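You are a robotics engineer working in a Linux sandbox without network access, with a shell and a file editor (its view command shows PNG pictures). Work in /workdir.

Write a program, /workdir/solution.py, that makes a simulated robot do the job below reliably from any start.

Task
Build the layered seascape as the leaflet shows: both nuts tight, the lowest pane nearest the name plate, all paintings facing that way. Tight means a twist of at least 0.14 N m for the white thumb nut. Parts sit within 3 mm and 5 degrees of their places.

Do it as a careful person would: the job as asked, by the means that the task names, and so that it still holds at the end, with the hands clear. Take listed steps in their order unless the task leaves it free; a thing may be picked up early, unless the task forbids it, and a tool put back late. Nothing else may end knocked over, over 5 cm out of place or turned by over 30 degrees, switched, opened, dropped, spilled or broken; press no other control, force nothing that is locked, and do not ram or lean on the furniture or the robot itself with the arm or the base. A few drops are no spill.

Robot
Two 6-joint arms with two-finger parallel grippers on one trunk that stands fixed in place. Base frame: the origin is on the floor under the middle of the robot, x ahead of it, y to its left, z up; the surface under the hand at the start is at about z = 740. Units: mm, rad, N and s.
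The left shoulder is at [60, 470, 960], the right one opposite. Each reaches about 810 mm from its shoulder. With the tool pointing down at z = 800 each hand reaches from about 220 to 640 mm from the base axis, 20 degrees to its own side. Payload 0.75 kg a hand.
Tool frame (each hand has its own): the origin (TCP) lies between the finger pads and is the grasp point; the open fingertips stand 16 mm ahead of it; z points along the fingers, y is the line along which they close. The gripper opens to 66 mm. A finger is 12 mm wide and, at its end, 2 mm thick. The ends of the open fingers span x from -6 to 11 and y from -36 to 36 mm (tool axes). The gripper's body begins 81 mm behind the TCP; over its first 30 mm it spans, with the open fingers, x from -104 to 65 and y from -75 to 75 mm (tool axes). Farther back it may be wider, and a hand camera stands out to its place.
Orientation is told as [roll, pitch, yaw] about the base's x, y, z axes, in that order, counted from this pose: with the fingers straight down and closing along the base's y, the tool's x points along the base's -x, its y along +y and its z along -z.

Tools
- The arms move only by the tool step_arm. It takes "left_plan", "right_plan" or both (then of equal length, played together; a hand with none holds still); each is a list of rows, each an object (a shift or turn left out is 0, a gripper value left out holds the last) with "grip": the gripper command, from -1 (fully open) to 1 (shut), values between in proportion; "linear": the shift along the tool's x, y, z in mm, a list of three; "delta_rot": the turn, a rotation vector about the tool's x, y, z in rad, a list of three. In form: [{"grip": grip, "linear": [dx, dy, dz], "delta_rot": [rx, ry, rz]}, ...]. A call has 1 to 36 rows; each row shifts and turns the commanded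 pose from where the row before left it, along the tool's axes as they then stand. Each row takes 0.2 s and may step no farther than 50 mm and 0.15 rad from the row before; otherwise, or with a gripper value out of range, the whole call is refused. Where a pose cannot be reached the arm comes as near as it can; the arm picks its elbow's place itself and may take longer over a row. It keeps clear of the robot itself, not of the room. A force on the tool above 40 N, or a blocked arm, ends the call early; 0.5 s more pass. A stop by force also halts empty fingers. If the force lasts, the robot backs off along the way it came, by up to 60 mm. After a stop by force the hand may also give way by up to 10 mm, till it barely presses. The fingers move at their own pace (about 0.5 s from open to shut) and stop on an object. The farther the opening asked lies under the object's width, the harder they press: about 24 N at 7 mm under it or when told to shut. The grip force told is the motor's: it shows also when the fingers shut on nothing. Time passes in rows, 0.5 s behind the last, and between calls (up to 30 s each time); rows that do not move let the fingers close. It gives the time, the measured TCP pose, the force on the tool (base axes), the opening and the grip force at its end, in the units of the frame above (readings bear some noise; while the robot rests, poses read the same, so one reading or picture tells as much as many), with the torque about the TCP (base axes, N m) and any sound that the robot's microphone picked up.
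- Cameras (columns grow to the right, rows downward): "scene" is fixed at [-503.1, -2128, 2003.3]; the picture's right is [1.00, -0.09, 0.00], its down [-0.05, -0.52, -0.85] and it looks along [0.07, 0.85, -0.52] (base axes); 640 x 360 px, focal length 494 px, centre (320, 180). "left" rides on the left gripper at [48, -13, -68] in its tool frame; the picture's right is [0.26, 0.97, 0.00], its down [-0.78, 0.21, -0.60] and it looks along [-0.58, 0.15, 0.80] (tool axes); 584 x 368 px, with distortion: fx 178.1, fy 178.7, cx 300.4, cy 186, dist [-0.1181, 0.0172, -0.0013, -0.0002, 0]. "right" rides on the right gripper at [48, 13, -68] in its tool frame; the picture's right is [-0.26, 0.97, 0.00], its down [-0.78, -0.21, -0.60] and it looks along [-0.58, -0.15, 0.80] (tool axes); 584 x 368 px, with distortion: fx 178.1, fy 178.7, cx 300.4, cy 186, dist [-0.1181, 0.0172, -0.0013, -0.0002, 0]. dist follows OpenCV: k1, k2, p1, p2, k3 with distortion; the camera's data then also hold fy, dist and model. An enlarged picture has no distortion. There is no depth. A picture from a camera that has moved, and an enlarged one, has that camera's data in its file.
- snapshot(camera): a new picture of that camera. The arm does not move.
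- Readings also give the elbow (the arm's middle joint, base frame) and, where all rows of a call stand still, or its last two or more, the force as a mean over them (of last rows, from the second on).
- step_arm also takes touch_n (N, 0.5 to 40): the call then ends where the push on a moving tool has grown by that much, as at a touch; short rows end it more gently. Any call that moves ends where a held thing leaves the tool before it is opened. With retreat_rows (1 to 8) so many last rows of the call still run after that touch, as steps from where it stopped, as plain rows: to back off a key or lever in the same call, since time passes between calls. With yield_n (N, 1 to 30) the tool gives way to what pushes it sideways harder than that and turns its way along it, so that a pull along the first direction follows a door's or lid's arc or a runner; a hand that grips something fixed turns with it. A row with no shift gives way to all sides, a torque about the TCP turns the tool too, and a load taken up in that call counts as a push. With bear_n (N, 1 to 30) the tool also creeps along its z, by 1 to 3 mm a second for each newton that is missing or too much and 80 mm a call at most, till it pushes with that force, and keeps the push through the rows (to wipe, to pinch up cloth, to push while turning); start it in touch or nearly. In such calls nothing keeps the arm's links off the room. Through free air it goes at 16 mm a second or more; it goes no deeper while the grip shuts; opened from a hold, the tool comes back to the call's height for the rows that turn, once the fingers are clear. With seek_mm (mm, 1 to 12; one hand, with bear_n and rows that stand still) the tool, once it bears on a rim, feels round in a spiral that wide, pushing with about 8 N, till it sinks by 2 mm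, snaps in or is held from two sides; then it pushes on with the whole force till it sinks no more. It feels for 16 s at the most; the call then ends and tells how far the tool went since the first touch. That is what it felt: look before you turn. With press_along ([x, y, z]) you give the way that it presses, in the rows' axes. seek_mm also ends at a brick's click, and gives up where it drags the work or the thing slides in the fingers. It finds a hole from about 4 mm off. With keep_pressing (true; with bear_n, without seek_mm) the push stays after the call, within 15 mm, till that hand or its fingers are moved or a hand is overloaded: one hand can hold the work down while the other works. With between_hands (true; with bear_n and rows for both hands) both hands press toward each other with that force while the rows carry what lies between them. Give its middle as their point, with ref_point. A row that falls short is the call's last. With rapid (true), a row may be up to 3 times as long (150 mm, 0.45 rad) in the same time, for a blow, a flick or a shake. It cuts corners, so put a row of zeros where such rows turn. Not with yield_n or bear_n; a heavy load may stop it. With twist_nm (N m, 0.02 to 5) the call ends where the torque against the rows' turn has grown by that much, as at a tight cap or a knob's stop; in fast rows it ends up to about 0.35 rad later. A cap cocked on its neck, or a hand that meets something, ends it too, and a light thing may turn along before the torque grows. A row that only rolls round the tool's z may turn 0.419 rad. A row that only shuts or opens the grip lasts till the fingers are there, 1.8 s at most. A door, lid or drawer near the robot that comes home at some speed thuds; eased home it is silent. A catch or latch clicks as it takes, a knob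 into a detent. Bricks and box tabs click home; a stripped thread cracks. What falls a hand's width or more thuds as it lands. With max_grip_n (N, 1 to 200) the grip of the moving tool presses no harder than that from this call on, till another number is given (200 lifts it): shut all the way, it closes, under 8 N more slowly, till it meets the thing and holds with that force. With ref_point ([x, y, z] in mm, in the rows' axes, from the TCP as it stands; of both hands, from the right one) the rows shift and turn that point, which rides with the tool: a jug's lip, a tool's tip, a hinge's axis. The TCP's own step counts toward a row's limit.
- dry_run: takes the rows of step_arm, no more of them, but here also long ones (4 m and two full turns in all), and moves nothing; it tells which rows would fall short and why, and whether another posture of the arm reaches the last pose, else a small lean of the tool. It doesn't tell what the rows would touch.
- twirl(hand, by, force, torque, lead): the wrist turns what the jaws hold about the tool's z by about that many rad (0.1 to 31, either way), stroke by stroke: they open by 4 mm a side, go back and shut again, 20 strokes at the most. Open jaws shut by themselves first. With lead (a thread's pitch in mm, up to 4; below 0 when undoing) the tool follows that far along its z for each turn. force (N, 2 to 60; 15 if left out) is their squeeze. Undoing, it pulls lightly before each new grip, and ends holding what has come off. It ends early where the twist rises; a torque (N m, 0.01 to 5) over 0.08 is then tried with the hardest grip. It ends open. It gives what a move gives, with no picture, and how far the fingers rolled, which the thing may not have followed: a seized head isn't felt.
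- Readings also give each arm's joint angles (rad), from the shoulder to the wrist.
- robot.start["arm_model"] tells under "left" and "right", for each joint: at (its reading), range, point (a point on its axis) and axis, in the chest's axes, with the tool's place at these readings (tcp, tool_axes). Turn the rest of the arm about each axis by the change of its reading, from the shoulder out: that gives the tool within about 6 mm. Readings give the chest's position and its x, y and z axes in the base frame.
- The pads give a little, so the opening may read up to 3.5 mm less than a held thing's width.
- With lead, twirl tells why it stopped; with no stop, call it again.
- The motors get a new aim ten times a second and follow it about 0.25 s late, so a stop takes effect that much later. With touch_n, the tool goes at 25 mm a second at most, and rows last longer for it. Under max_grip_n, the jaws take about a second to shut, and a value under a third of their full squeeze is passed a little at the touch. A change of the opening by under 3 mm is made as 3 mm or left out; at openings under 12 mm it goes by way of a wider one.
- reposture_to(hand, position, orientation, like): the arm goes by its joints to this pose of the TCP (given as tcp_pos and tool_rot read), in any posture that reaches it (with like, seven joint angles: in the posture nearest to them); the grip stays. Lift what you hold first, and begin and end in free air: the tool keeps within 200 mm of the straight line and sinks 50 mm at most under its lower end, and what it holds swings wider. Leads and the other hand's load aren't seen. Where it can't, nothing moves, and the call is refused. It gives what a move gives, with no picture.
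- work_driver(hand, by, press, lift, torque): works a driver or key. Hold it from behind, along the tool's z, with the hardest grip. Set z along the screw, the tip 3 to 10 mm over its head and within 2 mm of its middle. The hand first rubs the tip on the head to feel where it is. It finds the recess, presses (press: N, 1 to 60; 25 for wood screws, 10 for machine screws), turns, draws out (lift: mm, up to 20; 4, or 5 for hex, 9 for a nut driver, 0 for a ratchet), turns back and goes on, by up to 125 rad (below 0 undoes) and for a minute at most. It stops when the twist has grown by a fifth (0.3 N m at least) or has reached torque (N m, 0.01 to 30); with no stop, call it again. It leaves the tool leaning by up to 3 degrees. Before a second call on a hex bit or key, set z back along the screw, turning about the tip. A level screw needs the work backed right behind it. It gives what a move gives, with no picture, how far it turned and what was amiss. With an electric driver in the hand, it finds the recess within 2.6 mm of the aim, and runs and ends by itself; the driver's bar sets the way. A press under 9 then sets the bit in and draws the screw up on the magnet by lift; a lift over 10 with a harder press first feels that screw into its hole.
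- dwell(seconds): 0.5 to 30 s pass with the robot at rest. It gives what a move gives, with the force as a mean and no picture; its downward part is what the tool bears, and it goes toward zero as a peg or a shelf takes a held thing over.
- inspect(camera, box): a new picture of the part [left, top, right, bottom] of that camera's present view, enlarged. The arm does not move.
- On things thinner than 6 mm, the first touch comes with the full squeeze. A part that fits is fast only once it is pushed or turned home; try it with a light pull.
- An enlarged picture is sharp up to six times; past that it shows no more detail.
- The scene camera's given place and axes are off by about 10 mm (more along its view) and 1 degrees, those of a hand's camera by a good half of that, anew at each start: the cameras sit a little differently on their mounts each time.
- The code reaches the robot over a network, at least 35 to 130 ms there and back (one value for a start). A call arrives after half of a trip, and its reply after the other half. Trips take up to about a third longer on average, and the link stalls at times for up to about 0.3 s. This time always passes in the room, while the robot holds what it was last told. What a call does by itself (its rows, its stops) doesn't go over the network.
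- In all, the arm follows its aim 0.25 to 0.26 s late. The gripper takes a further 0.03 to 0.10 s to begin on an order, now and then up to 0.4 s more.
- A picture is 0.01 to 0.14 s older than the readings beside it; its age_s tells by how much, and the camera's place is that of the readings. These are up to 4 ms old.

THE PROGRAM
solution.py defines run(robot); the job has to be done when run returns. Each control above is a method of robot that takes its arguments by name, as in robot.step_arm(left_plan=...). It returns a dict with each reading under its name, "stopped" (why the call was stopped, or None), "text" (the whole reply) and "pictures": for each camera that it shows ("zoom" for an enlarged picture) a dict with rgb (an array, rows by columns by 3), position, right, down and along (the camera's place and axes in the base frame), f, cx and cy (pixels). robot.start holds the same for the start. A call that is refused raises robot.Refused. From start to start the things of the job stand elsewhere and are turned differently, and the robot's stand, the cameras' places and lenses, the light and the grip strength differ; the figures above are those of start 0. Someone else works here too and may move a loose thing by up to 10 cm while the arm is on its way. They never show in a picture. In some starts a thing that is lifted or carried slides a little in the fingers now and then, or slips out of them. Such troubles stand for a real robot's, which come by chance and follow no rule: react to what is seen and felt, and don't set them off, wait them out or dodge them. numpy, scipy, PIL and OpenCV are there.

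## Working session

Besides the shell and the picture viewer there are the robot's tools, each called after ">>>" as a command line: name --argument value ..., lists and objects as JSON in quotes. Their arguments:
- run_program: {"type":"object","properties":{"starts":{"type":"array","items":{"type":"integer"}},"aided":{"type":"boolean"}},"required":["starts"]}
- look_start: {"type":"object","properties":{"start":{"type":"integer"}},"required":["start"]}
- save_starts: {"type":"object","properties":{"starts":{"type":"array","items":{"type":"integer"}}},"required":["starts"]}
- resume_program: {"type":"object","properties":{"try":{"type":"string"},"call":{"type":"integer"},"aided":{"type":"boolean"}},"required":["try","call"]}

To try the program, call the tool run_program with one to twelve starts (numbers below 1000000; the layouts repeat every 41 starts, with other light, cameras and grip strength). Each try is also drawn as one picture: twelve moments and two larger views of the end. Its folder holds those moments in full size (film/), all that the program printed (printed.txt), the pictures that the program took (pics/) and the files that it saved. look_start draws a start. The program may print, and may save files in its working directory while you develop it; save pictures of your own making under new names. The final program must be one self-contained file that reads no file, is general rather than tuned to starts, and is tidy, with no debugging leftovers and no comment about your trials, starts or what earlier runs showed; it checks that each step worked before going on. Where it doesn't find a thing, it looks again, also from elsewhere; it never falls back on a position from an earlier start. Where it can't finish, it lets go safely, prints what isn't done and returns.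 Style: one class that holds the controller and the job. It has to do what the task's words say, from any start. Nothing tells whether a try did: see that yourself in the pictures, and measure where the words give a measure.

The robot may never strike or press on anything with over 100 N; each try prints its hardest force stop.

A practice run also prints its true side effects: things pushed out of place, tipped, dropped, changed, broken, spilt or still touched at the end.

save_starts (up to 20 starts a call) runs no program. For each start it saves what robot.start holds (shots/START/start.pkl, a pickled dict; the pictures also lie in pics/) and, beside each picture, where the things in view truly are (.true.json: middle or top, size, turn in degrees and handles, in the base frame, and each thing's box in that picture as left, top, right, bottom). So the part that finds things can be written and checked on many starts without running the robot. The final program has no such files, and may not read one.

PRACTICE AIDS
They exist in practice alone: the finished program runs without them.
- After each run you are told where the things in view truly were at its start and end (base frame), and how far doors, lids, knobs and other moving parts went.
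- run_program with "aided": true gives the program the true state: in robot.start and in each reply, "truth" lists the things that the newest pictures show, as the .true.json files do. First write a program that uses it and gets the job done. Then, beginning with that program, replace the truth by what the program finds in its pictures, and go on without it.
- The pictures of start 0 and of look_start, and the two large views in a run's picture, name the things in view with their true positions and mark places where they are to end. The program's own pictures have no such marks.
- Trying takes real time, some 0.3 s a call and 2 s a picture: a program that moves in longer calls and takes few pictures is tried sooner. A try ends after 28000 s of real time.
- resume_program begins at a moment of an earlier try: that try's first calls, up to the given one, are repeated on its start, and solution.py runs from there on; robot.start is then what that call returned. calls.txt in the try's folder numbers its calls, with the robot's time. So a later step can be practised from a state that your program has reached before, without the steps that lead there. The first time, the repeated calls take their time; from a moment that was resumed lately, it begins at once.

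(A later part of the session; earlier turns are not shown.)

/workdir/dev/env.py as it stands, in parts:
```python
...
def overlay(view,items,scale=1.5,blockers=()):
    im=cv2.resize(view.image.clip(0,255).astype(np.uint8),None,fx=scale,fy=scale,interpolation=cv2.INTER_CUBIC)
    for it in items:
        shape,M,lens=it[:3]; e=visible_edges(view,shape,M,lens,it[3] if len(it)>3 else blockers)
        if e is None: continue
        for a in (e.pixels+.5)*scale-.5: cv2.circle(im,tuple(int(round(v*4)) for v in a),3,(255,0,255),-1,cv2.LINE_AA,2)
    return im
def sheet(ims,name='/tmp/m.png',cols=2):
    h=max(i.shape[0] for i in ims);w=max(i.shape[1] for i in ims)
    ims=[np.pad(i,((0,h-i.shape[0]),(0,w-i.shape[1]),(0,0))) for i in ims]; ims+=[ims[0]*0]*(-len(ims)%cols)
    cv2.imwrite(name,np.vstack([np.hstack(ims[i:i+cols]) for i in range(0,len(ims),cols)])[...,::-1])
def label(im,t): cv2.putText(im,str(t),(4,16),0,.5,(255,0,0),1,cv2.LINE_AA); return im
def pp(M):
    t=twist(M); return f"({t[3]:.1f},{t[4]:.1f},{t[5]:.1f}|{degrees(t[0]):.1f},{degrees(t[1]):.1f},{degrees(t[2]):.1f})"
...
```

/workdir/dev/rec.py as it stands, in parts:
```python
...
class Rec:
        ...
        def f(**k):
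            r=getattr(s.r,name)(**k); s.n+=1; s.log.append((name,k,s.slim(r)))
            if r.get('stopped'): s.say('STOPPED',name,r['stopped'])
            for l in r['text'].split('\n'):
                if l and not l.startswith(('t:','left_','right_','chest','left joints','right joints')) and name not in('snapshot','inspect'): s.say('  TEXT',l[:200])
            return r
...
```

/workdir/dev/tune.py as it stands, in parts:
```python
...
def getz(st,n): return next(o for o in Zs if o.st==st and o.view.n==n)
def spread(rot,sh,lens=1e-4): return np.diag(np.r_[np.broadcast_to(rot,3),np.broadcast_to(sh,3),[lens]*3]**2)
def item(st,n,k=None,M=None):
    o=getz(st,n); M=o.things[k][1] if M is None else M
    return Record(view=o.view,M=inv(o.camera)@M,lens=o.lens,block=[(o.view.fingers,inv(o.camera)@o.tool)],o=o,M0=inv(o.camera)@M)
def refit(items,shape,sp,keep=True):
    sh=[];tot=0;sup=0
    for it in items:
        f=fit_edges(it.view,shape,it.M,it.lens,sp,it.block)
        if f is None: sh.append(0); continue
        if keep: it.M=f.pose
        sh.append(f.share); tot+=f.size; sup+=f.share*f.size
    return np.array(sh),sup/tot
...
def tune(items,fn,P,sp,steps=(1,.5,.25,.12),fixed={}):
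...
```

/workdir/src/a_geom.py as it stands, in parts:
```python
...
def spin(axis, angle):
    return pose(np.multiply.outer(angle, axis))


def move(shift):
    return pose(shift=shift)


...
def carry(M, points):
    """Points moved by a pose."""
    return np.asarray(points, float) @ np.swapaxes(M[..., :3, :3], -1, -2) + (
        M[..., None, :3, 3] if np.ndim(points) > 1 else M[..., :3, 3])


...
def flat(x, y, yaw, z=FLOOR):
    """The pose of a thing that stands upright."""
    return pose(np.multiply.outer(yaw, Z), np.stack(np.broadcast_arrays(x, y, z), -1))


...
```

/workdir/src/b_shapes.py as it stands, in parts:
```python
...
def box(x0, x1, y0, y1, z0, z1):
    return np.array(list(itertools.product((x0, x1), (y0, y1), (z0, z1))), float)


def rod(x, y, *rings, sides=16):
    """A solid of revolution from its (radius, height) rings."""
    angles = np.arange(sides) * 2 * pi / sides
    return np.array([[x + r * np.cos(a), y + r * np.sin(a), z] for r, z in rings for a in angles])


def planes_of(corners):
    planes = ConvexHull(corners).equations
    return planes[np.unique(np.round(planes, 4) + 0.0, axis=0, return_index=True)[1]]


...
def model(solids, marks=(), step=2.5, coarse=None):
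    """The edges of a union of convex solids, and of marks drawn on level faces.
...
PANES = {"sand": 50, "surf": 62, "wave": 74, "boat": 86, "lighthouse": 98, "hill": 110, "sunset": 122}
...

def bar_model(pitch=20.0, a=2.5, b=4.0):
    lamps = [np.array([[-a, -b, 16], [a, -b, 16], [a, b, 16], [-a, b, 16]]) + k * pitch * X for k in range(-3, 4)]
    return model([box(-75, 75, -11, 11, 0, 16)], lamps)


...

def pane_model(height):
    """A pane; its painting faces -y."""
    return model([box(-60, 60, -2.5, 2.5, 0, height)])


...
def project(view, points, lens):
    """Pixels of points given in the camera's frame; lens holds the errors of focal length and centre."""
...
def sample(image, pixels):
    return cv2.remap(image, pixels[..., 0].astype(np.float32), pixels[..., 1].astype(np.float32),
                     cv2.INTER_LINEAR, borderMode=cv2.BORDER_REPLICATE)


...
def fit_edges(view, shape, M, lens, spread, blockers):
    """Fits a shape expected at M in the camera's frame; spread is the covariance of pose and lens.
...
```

View /tmp/m.png

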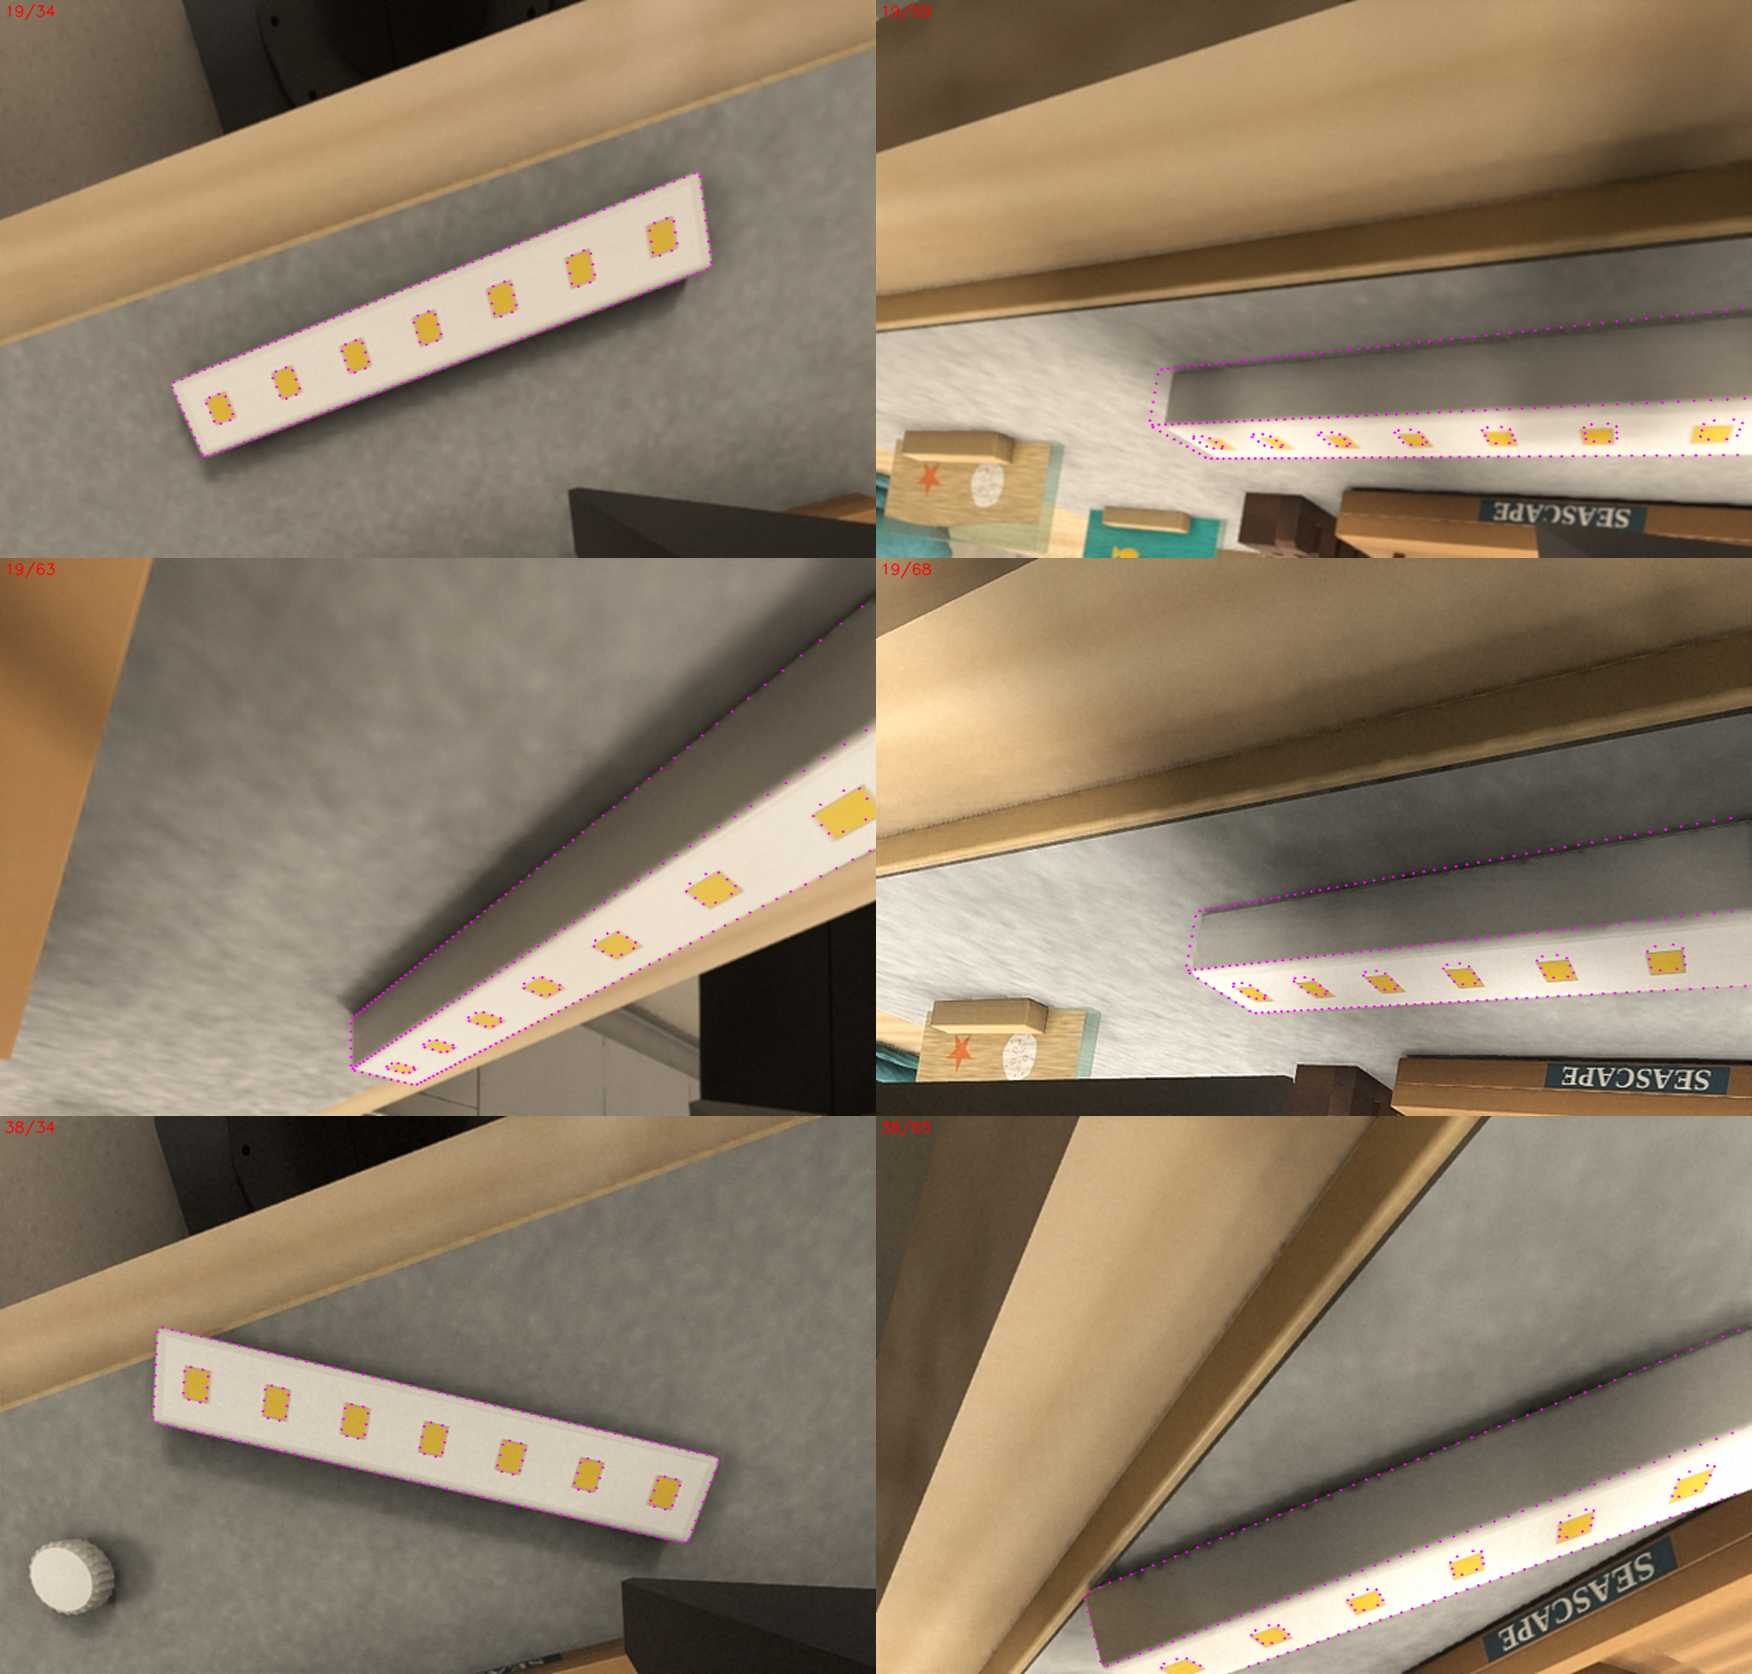

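```bash
cd /workdir && cat > dev/w7.py <<'EOF'
exec(open('/workdir/dev/tune.py').read())
I=[item(19,n,3) for n in (34,59,63,68)]+[item(38,n,3) for n in (34,65,68,71)]
def bar(pitch=22,a=3.5,b=4.5,half=74.7,w=10.7,H=16,lo=.3,hi=15.6):
    lamps = [np.array([[-a, -b, H], [a, -b, H], [a, b, H], [-a, b, H]]) + k * pitch * X for k in range(-3, 4)]
    return model([box(-half, half, -w, w, lo, hi)], lamps)
P=dict(pitch=21.3,a=3.1,b=3.8,w=10.7,hi=15.5,lo=.3)
refit(I,bar(**P),spread(.005,2.5))
P=tune(I,bar,P,spread(.005,1.5),steps=(.4,.2,.2,.1,.1))
S=bar(**P);print(refit(I,S,spread(.005,1.)))
for it in I: print(pp(inv(it.M0)@it.M))
def nut(r=9.8,rt=8.6,ct=1.4,rc=7.5,hc=3.5,cb=1.4,H=18):
    return model([rod(0,0,(rc,0),(rc,hc),sides=24),rod(0,0,(rc+.01,hc),(r,hc+cb),(r,H-ct),(rt,H),sides=24)])
N=[item(19,n,6) for n in (40,71,74,77)]+[item(19,42,M=flat(650,-262,0)),item(38,42,M=flat(324,-139,0))]
best=(0,)
for yaw in np.arange(24)*pi/12:
    it=item(38,40,M=flat(385,378,yaw,750)@spin(Y,pi/2)@move(-9*Z)); sh,_=refit([it],nut(),spread(.1,5))
    if sh[0]>best[0]: best=(sh[0],it,yaw)
print(best[0],best[2]); N.append(best[1])
refit(N[:-1],nut(),spread(.003,[5,5,1]))
P=tune(N,nut,dict(r=9.8,rt=8.6,ct=1.4,rc=7.5,hc=3.5,cb=1.4),spread(.005,.5),steps=(.4,.2,.2,.1))
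S2=nut(**P);print(refit(N,S2,spread(.005,.5)))
ims=[]
for it in N:
    im=overlay(it.view,[(S2,it.M,it.lens,it.block)],3); u=(project(it.view,carry(it.M,(0,0,9)),it.lens)*3).astype(int); ims.append(im[max(u[1]-220,0):u[1]+220,max(u[0]-220,0):u[0]+220])
sheet(ims,cols=4)
EOF
time python3 dev/w7.py
```

```text
0.4 0.815 {'pitch': 20.9, 'a': 3.1, 'b': 3.8, 'w': 10.7, 'hi': 15.1, 'lo': -0.1}
0.2 0.847 {'pitch': 20.9, 'a': 3.3, 'b': 3.6, 'w': 10.7, 'hi': 15.1, 'lo': -0.1}
0.2 0.85 {'pitch': 20.9, 'a': 3.3, 'b': 3.6, 'w': 10.7, 'hi': 15.1, 'lo': -0.1}
0.1 0.857 {'pitch': 20.8, 'a': 3.2, 'b': 3.7, 'w': 10.7, 'hi': 15.1, 'lo': 0.0}
0.1 0.858 {'pitch': 20.8, 'a': 3.2, 'b': 3.7, 'w': 10.7, 'hi': 15.2, 'lo': 0.1}
(array([0.89, 0.8 , 0.92, 0.77, 0.9 , 0.86, 0.87, 0.9 ]), np.float64(0.8625841088539908))
(0.6,-1.0,5.6|-0.3,-0.1,-0.0)
(3.0,2.9,0.3|2.3,-0.2,-0.2)
(1.2,1.5,1.6|0.6,0.0,0.0)
(-0.5,0.4,1.7|1.3,-0.2,0.0)
(-0.2,-0.8,4.7|0.2,-0.2,0.2)
(-0.8,2.6,1.7|-0.4,0.1,0.2)
(-1.0,2.5,1.8|-0.4,0.1,0.2)
(-1.4,0.6,1.3|-1.0,-0.1,0.3)
0.4654305088056662 3.141592653589793
0.4 0.504 {'r': 9.8, 'rt': 9.8, 'ct': 1.4, 'rc': 7.5, 'hc': 3.5, 'cb': 0.2}
0.2 0.53 {'r': 9.6, 'rt': 9.8, 'ct': 1.2, 'rc': 7.5, 'hc': 3.7, 'cb': 0.2}
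0.2 0.524 {'r': 9.6, 'rt': 9.8, 'ct': 1.2, 'rc': 7.5, 'hc': 3.7, 'cb': 0.2}
0.1 0.523 {'r': 9.6, 'rt': 9.7, 'ct': 1.2, 'rc': 7.4, 'hc': 3.7, 'cb': 0.2}
(array([0.66, 0.47, 0.52, 0.42, 0.  , 0.61, 0.57]), np.float64(0.5267580672322466))
real	0m8.670s
user	0m8.453s
sys	0m0.271s
```

View /tmp/m.png

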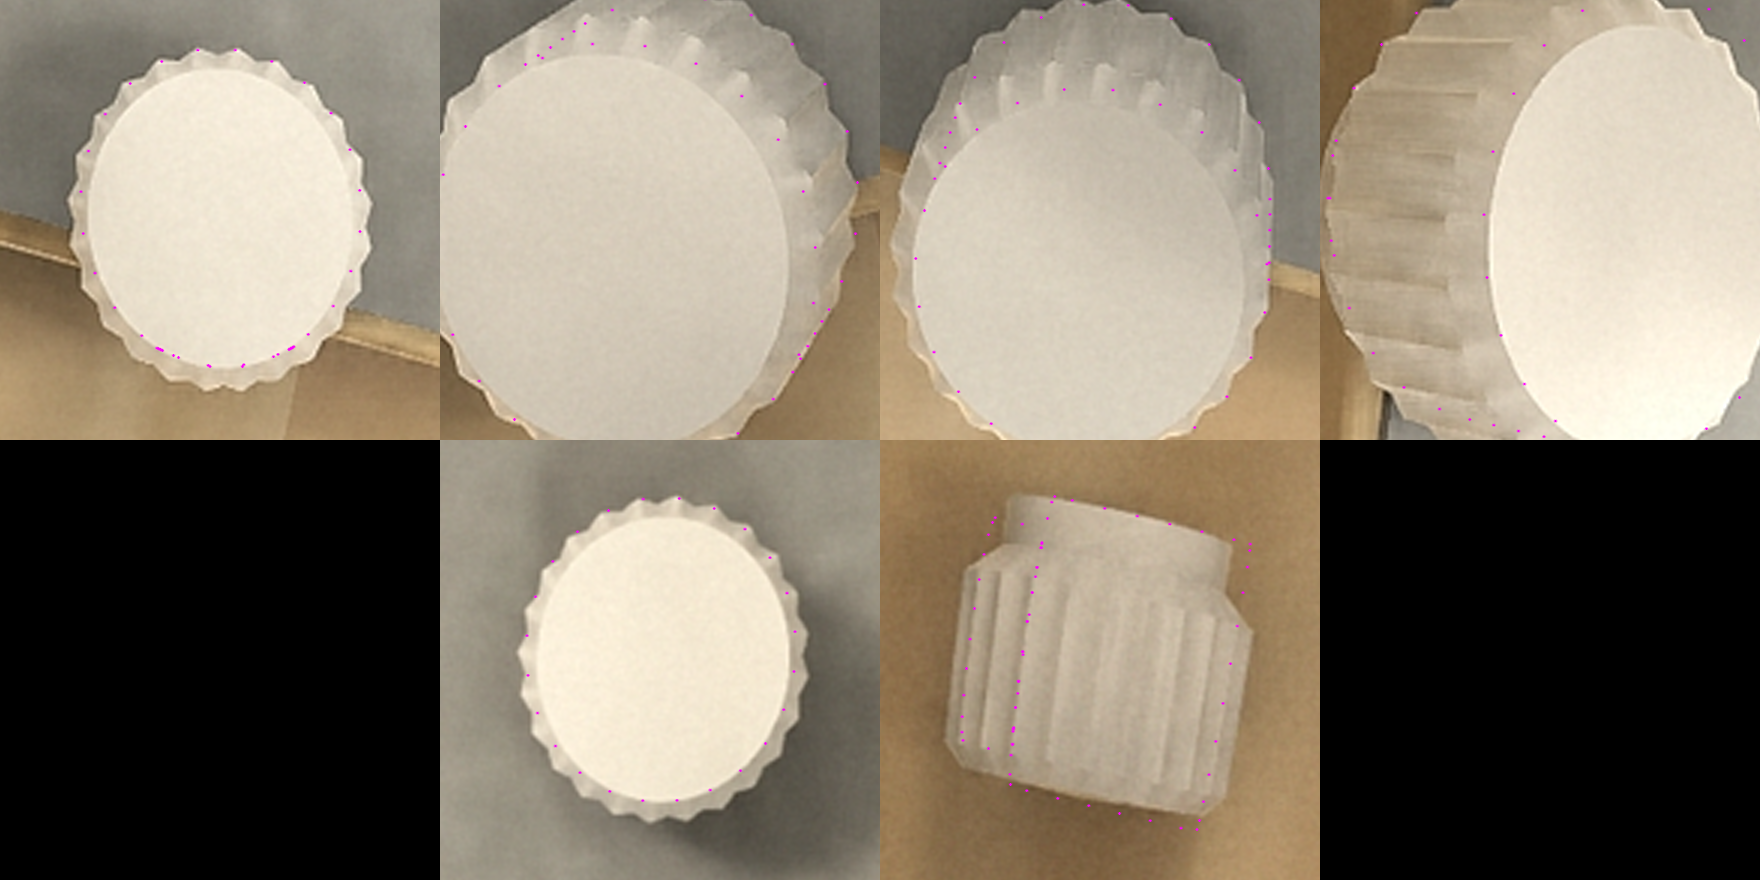

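```bash
cd /workdir && cat > dev/w8.py <<'EOF'
exec(open('/workdir/dev/tune.py').read())
def rect(it,o,u,v,ur,vr,res=8):
    a,b=np.meshgrid(np.arange(-ur,ur,1/res),np.arange(-vr,vr,1/res)); P=np.array(o)+a[...,None]*u+b[...,None]*v
    im=sample(it.view.image,project(it.view,carry(it.M,P),it.lens)).clip(0,255).astype(np.uint8).copy()
    for x in range(-int(ur),int(ur)+1):
        im[:(14 if x%10==0 else 9 if x%5==0 else 4),min(int((x+ur)*res),im.shape[1]-1)]=(255,0,0)
    for y in range(-int(vr),int(vr)+1):
        im[min(int((y+vr)*res),im.shape[0]-1),:(14 if y%10==0 else 9 if y%5==0 else 4)]=(255,0,0)
    return im
if __name__=='__main__':
  ims=[]
  for st in (19,38):
    it=item(st,34,3); S=model([box(-74.8,74.8,-10.8,10.8,.2,15.6)]); print(refit([it],S,spread(.003,[2,2,3])),pp(inv(it.M0)@it.M))
    im=rect(it,(0,0,16),X,Y,80,15,10); ims.append(((im/255.)**2.5*255).astype(np.uint8))
    p=im[130:170,:,2].mean(0); g=np.gradient(cv2.GaussianBlur(p[None],(0,0),2)[0]); 
    print([round(i/10-80,1) for i in range(20,len(g)-1) if abs(g[i])>3 and abs(g[i])>=abs(g[i-1]) and abs(g[i])>abs(g[i+1])])
    p=im[:,785:815,2].mean(1); g=np.gradient(cv2.GaussianBlur(p[None],(0,0),2)[0]); 
    print([round(i/10-15,1) for i in range(20,len(g)-1) if abs(g[i])>3 and abs(g[i])>=abs(g[i-1]) and abs(g[i])>abs(g[i+1])])
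  it=item(38,40,M=flat(384,379.5,0,750)); d=inv(it.M)[:3,3]; print(d); d/=norm(d); u=np.cross(d,X);u/=norm(u)
  ims.append(rect(it,(0,0,0),np.cross(u,d),u,18,18,16))
  sheet(ims,cols=1)
EOF
python3 dev/w8.py
```

```text
(array([0.93]), np.float64(0.9336678560850294)) (1.7,-0.9,4.2|0.0,-0.0,-0.0)
[-74.7, -67.0, -60.6, -46.0, -39.7, -25.2, -18.8, -4.3, 2.1, 16.6, 23.0, 37.6, 43.9, 58.5, 64.9, 72.6]
[-10.8, -3.6, 3.6, 10.8]
(array([0.94]), np.float64(0.9352008390313903)) (-0.1,-0.7,1.2|0.0,-0.0,0.2)
[-74.6, -66.9, -60.3, -45.6, -39.1, -24.6, -17.9, -3.3, 3.2, 17.7, 24.4, 39.0, 45.5, 60.2, 66.9, 74.6]
[-11.0, -3.7, 3.8, 10.9]
[ -3.13   6.54 178.02]
```

View /tmp/m.png

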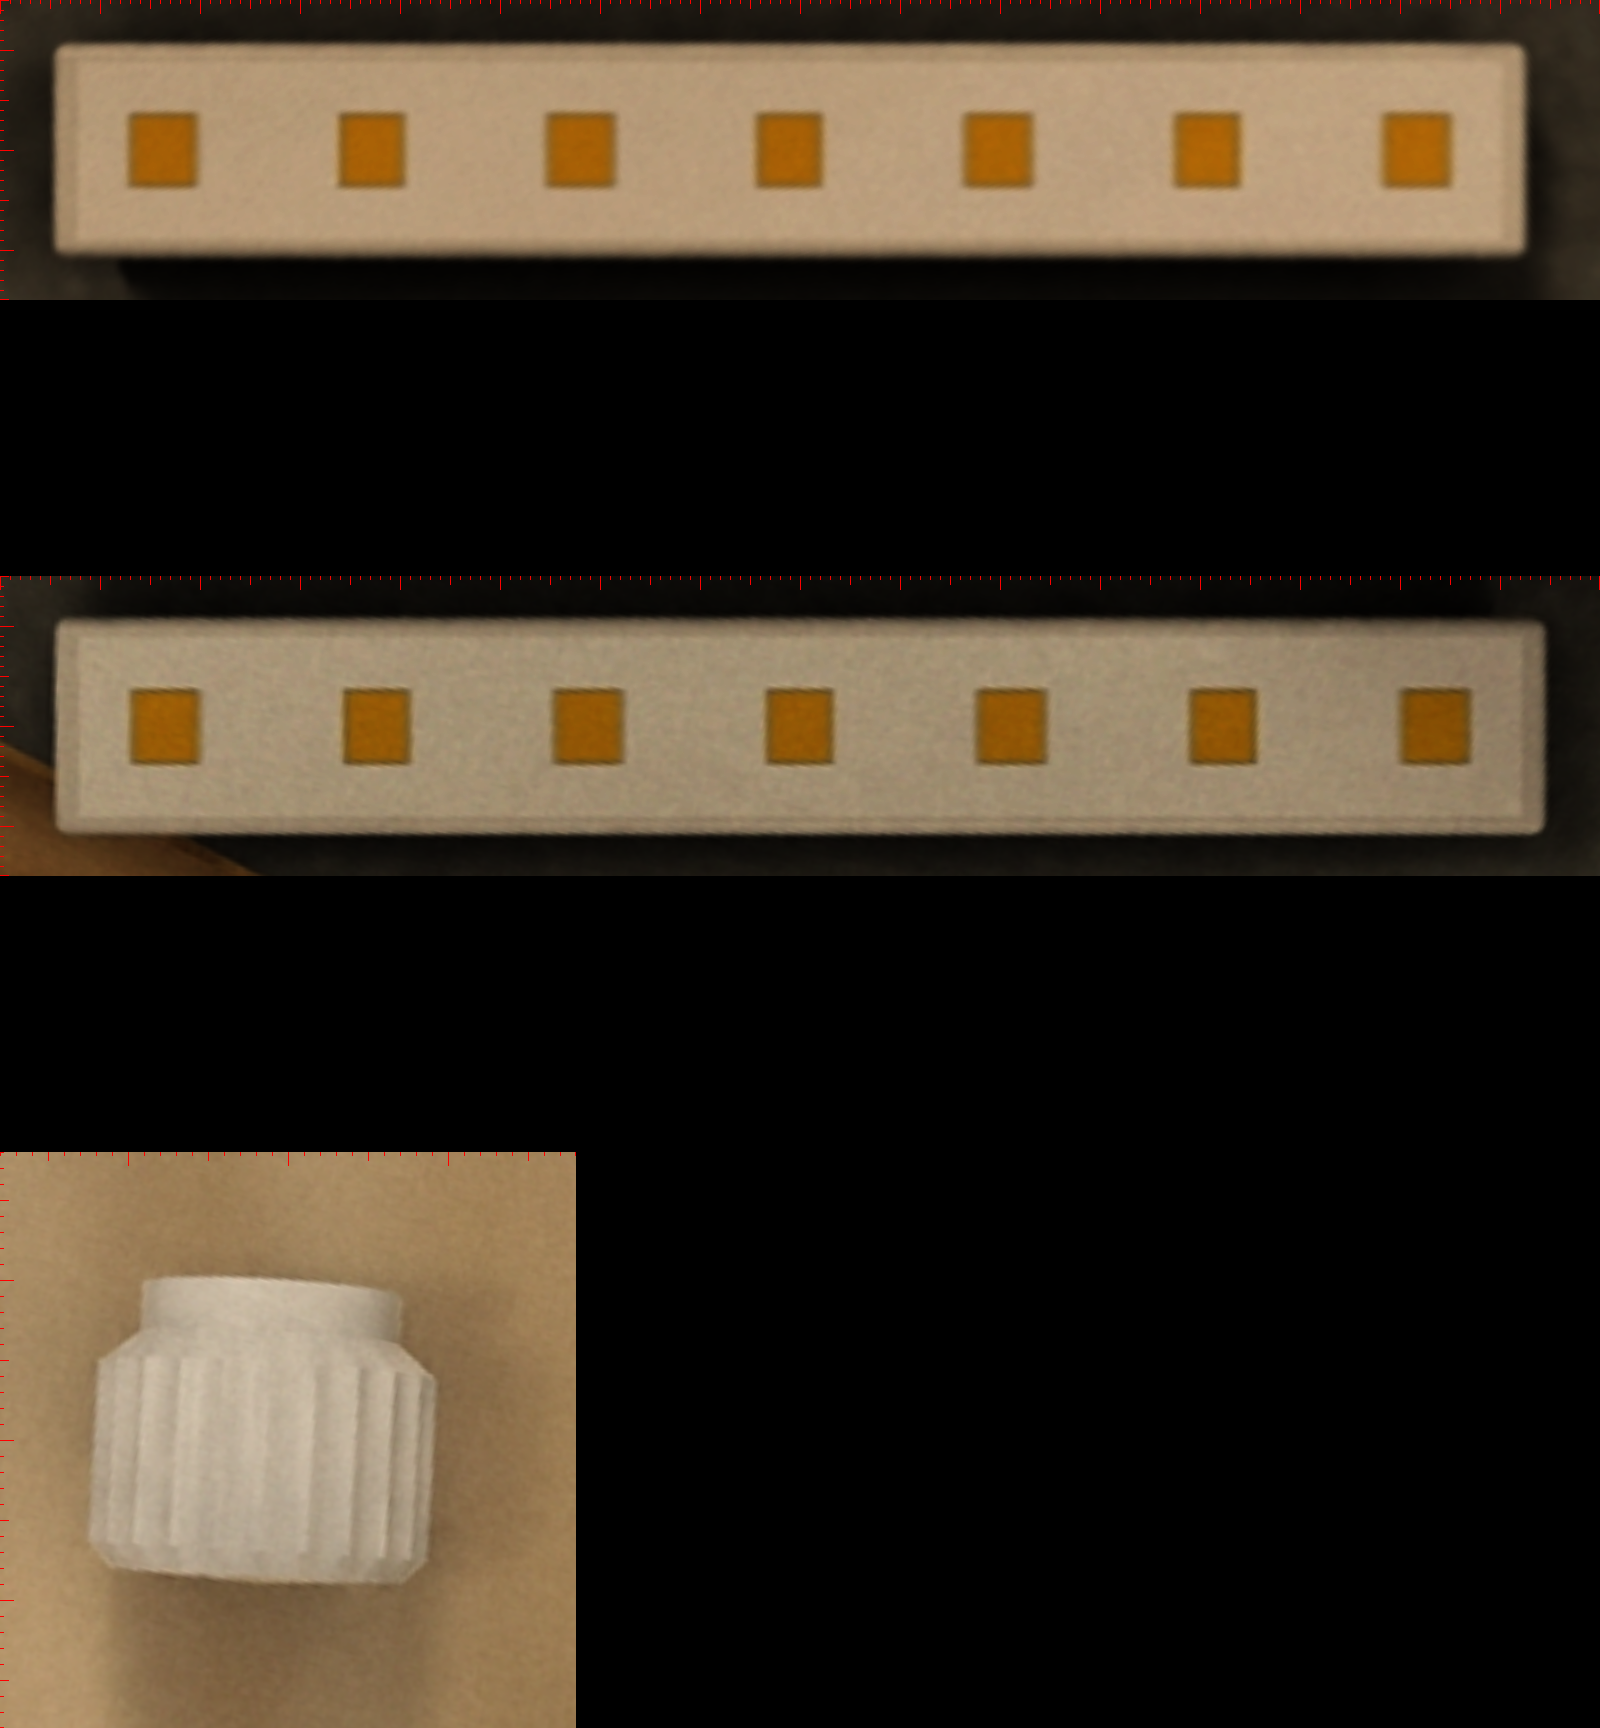

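```bash
cd /workdir && python3 - <<'EOF'
s=open('src/b_shapes.py').read()
a=s.index('def bar_model'); b=s.index('def pane_model')
s=s[:a]+'''def bar_model():
    lamp = np.array([[-3.2, -3.7, 16], [3.2, -3.7, 16], [3.2, 3.7, 16], [-3.2, 3.7, 16]])
    return model([box(-74.7, 74.7, -10.8, 10.8, 0.2, 15.4)], [lamp + 21.1 * k * X for k in range(-3, 4)],
                 coarse=[box(-75, 75, -11, 11, 0, 16)])


def nut_model(r=10.2,rt=9.1,rc=8.0,hc=3.3,hs=5.2,ht=16.8):
    """A thumb nut, its open end down. Only its top has a sharp rim."""
    shape = model([rod(0, 0, (rc, 0), (rc, hc), sides=32),
                   rod(0, 0, (rc, hc), (r, hs), (r, ht), (rt, 18), sides=32)])
    shape.smooth = (shape.points[:, 2] < 17.9) & (shape.left.any(1))
    return shape


'''+s[b:]
open('src/b_shapes.py','w').write(s)
EOF
cat > dev/w7.py <<'EOF'
exec(open('/workdir/dev/tune.py').read())
def shrink(it,f):
    v=Record(**vars(it.view)); k=f/v.focal[0]; h,w=v.image.shape[:2]
    v.image=cv2.resize(v.image,None,fx=k,fy=k,interpolation=cv2.INTER_AREA); v.focal=v.focal*k; v.centre=(v.centre+.5)*k-.5; it.view=v; return it
N=[item(19,n,6) for n in (40,71,74,77)]+[item(19,42,M=flat(649,-262,0)),item(38,42,M=flat(324,-139,0))]+[item(38,n,M=flat(384,379.5,pi-.05,750)@spin(Y,pi/2)@move(-9*Z)) for n in (40,46)]
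N=[shrink(i,400) for i in N]
print(refit(N[:-2],nut_model(),spread(.003,[5,5,1]))); print(refit(N[-2:],nut_model(),spread([.05,.003,.003],[1,3,3])))
P=tune(N,nut_model,dict(r=10.2,rt=9.1,rc=8.0,hc=3.3,hs=5.2,ht=16.8),spread(.005,.5),steps=(.2,.2,.1))
S2=nut_model(**P);print(refit(N,S2,spread(.005,.5)))
ims=[]
for it in N:
    print(pp(inv(it.M0)@it.M))
    im=overlay(it.view,[(S2,it.M,it.lens,it.block)],4); u=(project(it.view,carry(it.M,(0,0,9)),it.lens)*4).astype(int); ims.append(im[max(u[1]-200,0):u[1]+200,max(u[0]-200,0):u[0]+200])
sheet(ims,cols=4)
EOF
time python3 dev/w7.py
```

```text
(array([0.88, 0.73, 0.66, 0.77, 0.  , 0.94]), np.float64(0.788568316822466))
(array([0.55, 0.52]), np.float64(0.5345212346454808))
0.2 0.746 {'r': 10.2, 'rt': 9.1, 'rc': 7.8, 'hc': 2.9, 'hs': 5.2, 'ht': 16.8}
0.2 0.751 {'r': 10.2, 'rt': 9.1, 'rc': 7.8, 'hc': 2.7, 'hs': 5.2, 'ht': 16.8}
0.1 0.766 {'r': 10.3, 'rt': 9.1, 'rc': 7.7, 'hc': 2.8, 'hs': 5.7, 'ht': 16.5}
(array([0.91, 0.74, 0.7 , 0.83, 0.  , 0.95, 0.59, 0.61]), np.float64(0.7715025536244752))
(-1.0,-0.9,1.7|0.1,0.0,-0.0)
(-1.9,1.3,0.7|0.0,0.1,0.0)
(-1.2,2.2,1.2|0.1,0.0,0.0)
(-0.8,1.7,0.8|0.2,0.1,0.0)
(-0.0,0.0,0.0|-0.0,-0.0,-0.0)
(-4.6,-0.0,0.5|-0.0,-0.0,-0.0)
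(0.3,-0.3,0.4|-2.2,-0.0,-0.0)
(0.3,0.1,0.6|-2.4,-0.0,0.0)
real	0m3.889s
user	0m3.413s
sys	0m0.406s
```

View /tmp/m.png

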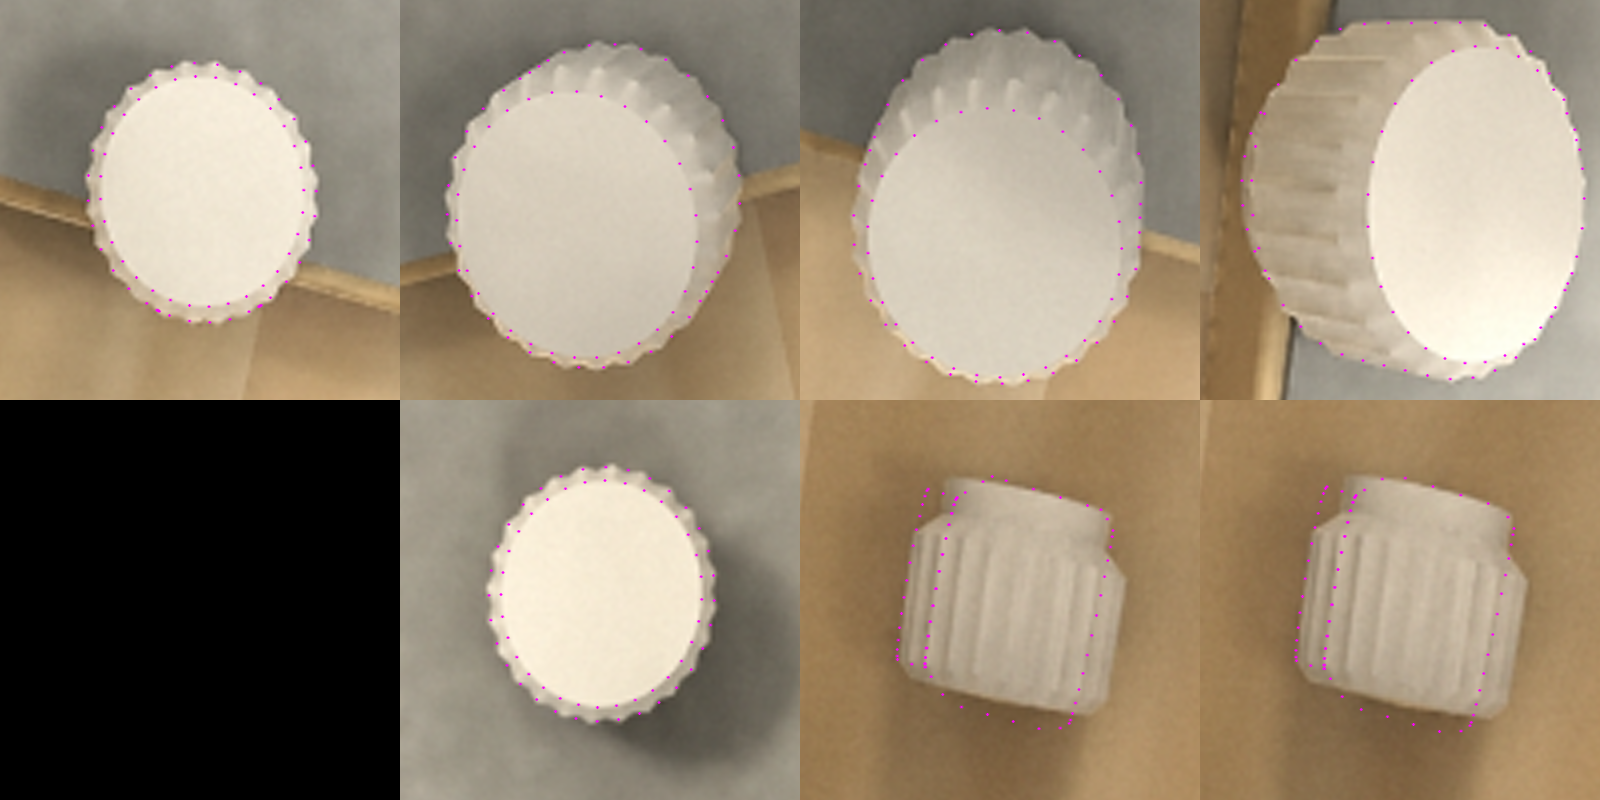

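```bash
cd /workdir && cat > dev/w7.py <<'EOF'
exec(open('/workdir/dev/tune.py').read())
def shrink(it,f):
    v=Record(**vars(it.view)); k=f/v.focal[0]; h,w=v.image.shape[:2]
    v.image=cv2.resize(v.image,None,fx=k,fy=k,interpolation=cv2.INTER_AREA); v.focal=v.focal*k; v.centre=(v.centre+.5)*k-.5; it.view=v; return it
S=nut_model(); R=[]
for yaw in np.arange(12)*pi/6:
    it=shrink(item(38,40,M=flat(384,379.5,yaw,750)@spin(Y,pi/2)@move(-9*Z)),400); sh,_=refit([it],S,spread([.15,.003,.003],[1,5,5])); R.append((sh[0],it)); print(round(degrees(yaw)),sh)
it=max(R,key=lambda r:r[0])[1]
o=getz(19,42); print(pp(o.camera),pp(o.tool))
sheet([overlay(it.view,[(S,it.M,it.lens,it.block)],2.5),o.view.image.astype(np.uint8)],cols=2)
EOF
time python3 dev/w7.py; sed -n 50,58p runs/013_start19/calls.txt
```

```text
0 [0.51]
30 [0.38]
60 [0.31]
90 [0.66]
120 [0.27]
150 [0.38]
180 [0.52]
210 [0.34]
240 [0.32]
270 [0.61]
300 [0.28]
330 [0.34]
(691.4,445.6,912.5|102.0,-135.1,-7.2) (678.0,440.3,835.9|164.1,-42.9,39.4)
50 96.7 s inspect
51 98.9 s step_arm
52 99.1 s snapshot
53 99.4 s inspect
54 103.3 s step_arm
55 103.5 s snapshot
56 103.8 s inspect
57 106.9 s step_arm
58 107.0 s snapshot
real	0m1.331s
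user	0m1.115s
sys	0m0.211s
```

View /tmp/m.png

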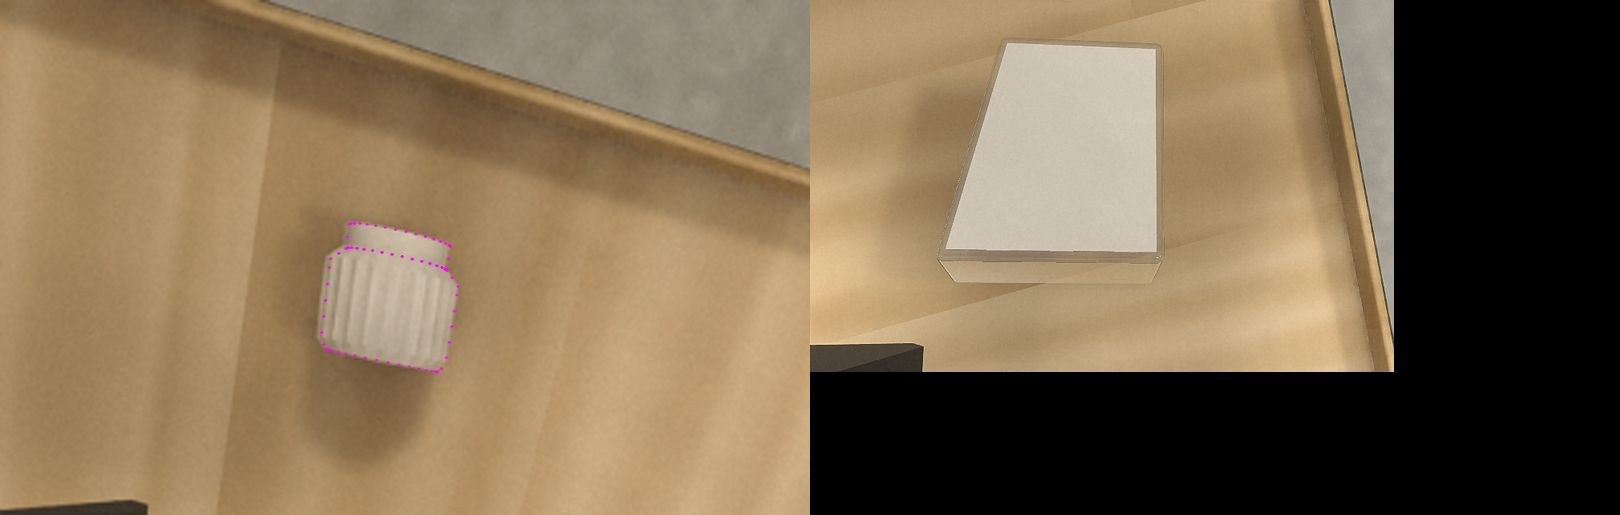

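```bash
cd /workdir && python3 - <<'EOF'
s=open('src/b_shapes.py').read()
a=s.index('def nut_model'); b=s.index('def pane_model')
s=s[:a]+'''def nut_model():
    """A thumb nut, its open end down. Only its top has a sharp rim."""
    shape = model([rod(0, 0, (7.9, 0), (7.9, 3.1), sides=32),
                   rod(0, 0, (7.9, 3.1), (10.35, 5.3), (10.35, 16.6), (9.1, 18), sides=32)])
    shape.smooth = shape.points[:, 2] < 17.9
    return shape


'''+s[b:]
open('src/b_shapes.py','w').write(s)
EOF
python3 dev/w7.py | head -12 | tr '\n' ' '
cat > dev/w9.py <<'EOF'
exec(open('/workdir/dev/tune.py').read())
def holder(gap=3.0,out=11.0,half=30.0,top=12.0):
    return model([box(-half,half,gap*s,out*s,0,top) for s in (1,-1)])
I=[item(o.st,o.view.n,o.tag) for o in Zs if o.tag in range(8,15)]
for it in I: it.h=list(PANES.values())[it.o.tag-8]; it.b0=it.block
def setblock():
    for it in I: it.block=it.b0+[([planes_of(box(-60,60,-2.5,2.5,0,it.h))],it.M)]
for k in range(2): setblock(); print(refit(I,holder(),spread(.004,2)))
setblock()
P=tune(I,holder,dict(out=11,half=30,top=12,gap=3),spread(.003,.7),steps=(1,.5,.2,.1))
S=holder(**P); print(refit(I,S,spread(.003,.7)))
ims=[]
for it in I:
    PM=pane_model(it.h); f=fit_edges(it.view,PM,it.M,it.lens,spread([.01,.003,.004],[1.5,.4,.3]),it.b0+[(S.hulls,it.M)])
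    print(it.o.st,it.view.n,it.h,pp(inv(it.M0)@it.M),'pane',round(f.share,2),pp(inv(it.M)@f.pose))
    ims.append(label(overlay(it.view,[(S,it.M,it.lens,it.block),(PM,f.pose,it.lens,it.b0+[(S.hulls,it.M)])],1),it.view.n))
sheet(ims[:9],cols=3)
EOF
time python3 dev/w9.py
```

```text
0 [0.55] 30 [0.42] 60 [0.36] 90 [0.89] 120 [0.4] 150 [0.4] 180 [0.53] 210 [0.4] 240 [0.37] 270 [0.65] 300 [0.44] 330 [0.35] (array([0.81, 0.79, 0.82, 0.71, 0.89, 0.73, 0.73, 0.81, 0.79, 0.75, 0.78, 0.8 , 0.91, 0.78, 0.89, 0.82, 0.8 , 0.69, 0.81, 0.75]), np.float64(0.795529707355788))
(array([0.83, 0.8 , 0.83, 0.82, 0.89, 0.74, 0.75, 0.85, 0.79, 0.76, 0.84, 0.81, 0.91, 0.8 , 0.88, 0.83, 0.8 , 0.75, 0.83, 0.81]), np.float64(0.8188683428634939))
1 0.816 {'out': 11, 'half': 30, 'top': 12, 'gap': 3}
0.5 0.833 {'out': 11, 'half': 30, 'top': 11.5, 'gap': 3}
0.2 0.86 {'out': 11, 'half': 30, 'top': 11.7, 'gap': 3.2}
0.1 0.861 {'out': 11, 'half': 29.8, 'top': 11.7, 'gap': 3.2}
(array([0.82, 0.86, 0.89, 0.87, 0.9 , 0.76, 0.81, 0.91, 0.79, 0.82, 0.91, 0.87, 0.92, 0.86, 0.94, 0.85, 0.81, 0.84, 0.9 , 0.84]), np.float64(0.8660561047338718))
19 80 50 (-4.2,1.5,-1.1|0.1,-0.1,0.0) pane 0.48 (0.0,0.2,0.2|-0.3,0.0,-0.0)
19 83 50 (-0.2,-2.0,-3.0|-0.2,0.0,0.1) pane 0.63 (0.0,-0.2,0.1|0.3,0.0,0.0)
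19 86 50 (-3.8,-0.2,0.2|-0.6,-0.0,0.0) pane 0.68 (-0.2,0.1,-0.0|0.4,0.0,0.1)
19 89 62 (5.4,1.7,-1.5|0.1,0.1,-0.0) pane 0.51 (-1.4,0.2,0.2|-0.3,0.0,-0.0)
19 92 62 (-4.7,0.0,-0.1|0.2,-0.0,0.0) pane 0.85 (-0.0,0.0,0.1|-0.1,-0.0,0.3)
19 95 74 (-4.5,1.2,-1.1|0.1,-0.0,0.0) pane 0.67 (5.8,0.6,-0.2|-0.3,0.0,0.0)
19 98 86 (0.5,1.1,-3.8|0.2,0.0,-0.0) pane 0.64 (0.3,0.1,0.1|-0.7,0.0,0.1)
19 101 98 (3.0,1.7,-3.3|0.4,0.1,-0.0) pane 0.54 (-4.0,0.1,0.1|-0.7,-0.1,0.1)
19 104 110 (-3.3,0.7,0.1|0.1,-0.0,0.0) pane 0.54 (4.3,0.5,0.3|0.1,-0.1,-0.0)
19 107 122 (4.0,0.5,-2.4|0.1,0.0,-0.0) pane 0.63 (-4.8,0.6,0.1|-0.2,0.0,0.0)
38 74 50 (-4.7,3.0,-3.4|0.4,-0.0,0.0) pane 0.64 (0.4,0.4,0.4|-0.9,-0.0,0.1)
38 77 50 (-1.0,-1.9,-2.8|-0.3,0.0,0.1) pane 0.72 (0.0,-0.0,0.0|0.6,0.0,0.0)
38 80 50 (-3.3,-0.2,-1.3|-0.0,0.1,-0.0) pane 0.72 (1.0,0.2,-0.0|0.2,-0.0,-0.1)
38 83 62 (-5.0,1.5,-1.1|0.0,-0.0,-0.0) pane 0.49 (-0.9,0.3,0.3|-0.5,0.1,-0.0)
38 86 62 (-3.9,-0.7,0.9|0.1,-0.0,0.1) pane 0.81 (0.0,0.7,0.1|0.1,0.0,0.1)
38 89 74 (-4.1,1.2,-2.2|0.1,-0.1,0.1) pane 0.63 (0.2,0.4,0.2|-0.4,-0.0,-0.0)
38 92 86 (0.8,0.4,-2.1|-0.0,0.0,-0.1) pane 0.68 (0.1,0.1,0.2|-0.7,0.0,0.0)
38 95 98 (4.1,2.0,-3.6|0.2,0.1,0.1) pane 0.45 (-1.4,0.1,0.1|-1.0,-0.0,0.1)
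38 98 110 (-3.4,1.0,-1.2|0.2,-0.1,0.1) pane 0.67 (4.8,0.4,0.2|-0.4,-0.0,0.0)
38 101 122 (-5.4,0.3,-2.2|0.1,0.1,-0.1) pane 0.65 (5.0,0.6,0.1|-0.4,-0.0,-0.1)
real	0m6.115s
user	0m6.103s
sys	0m0.096s
```

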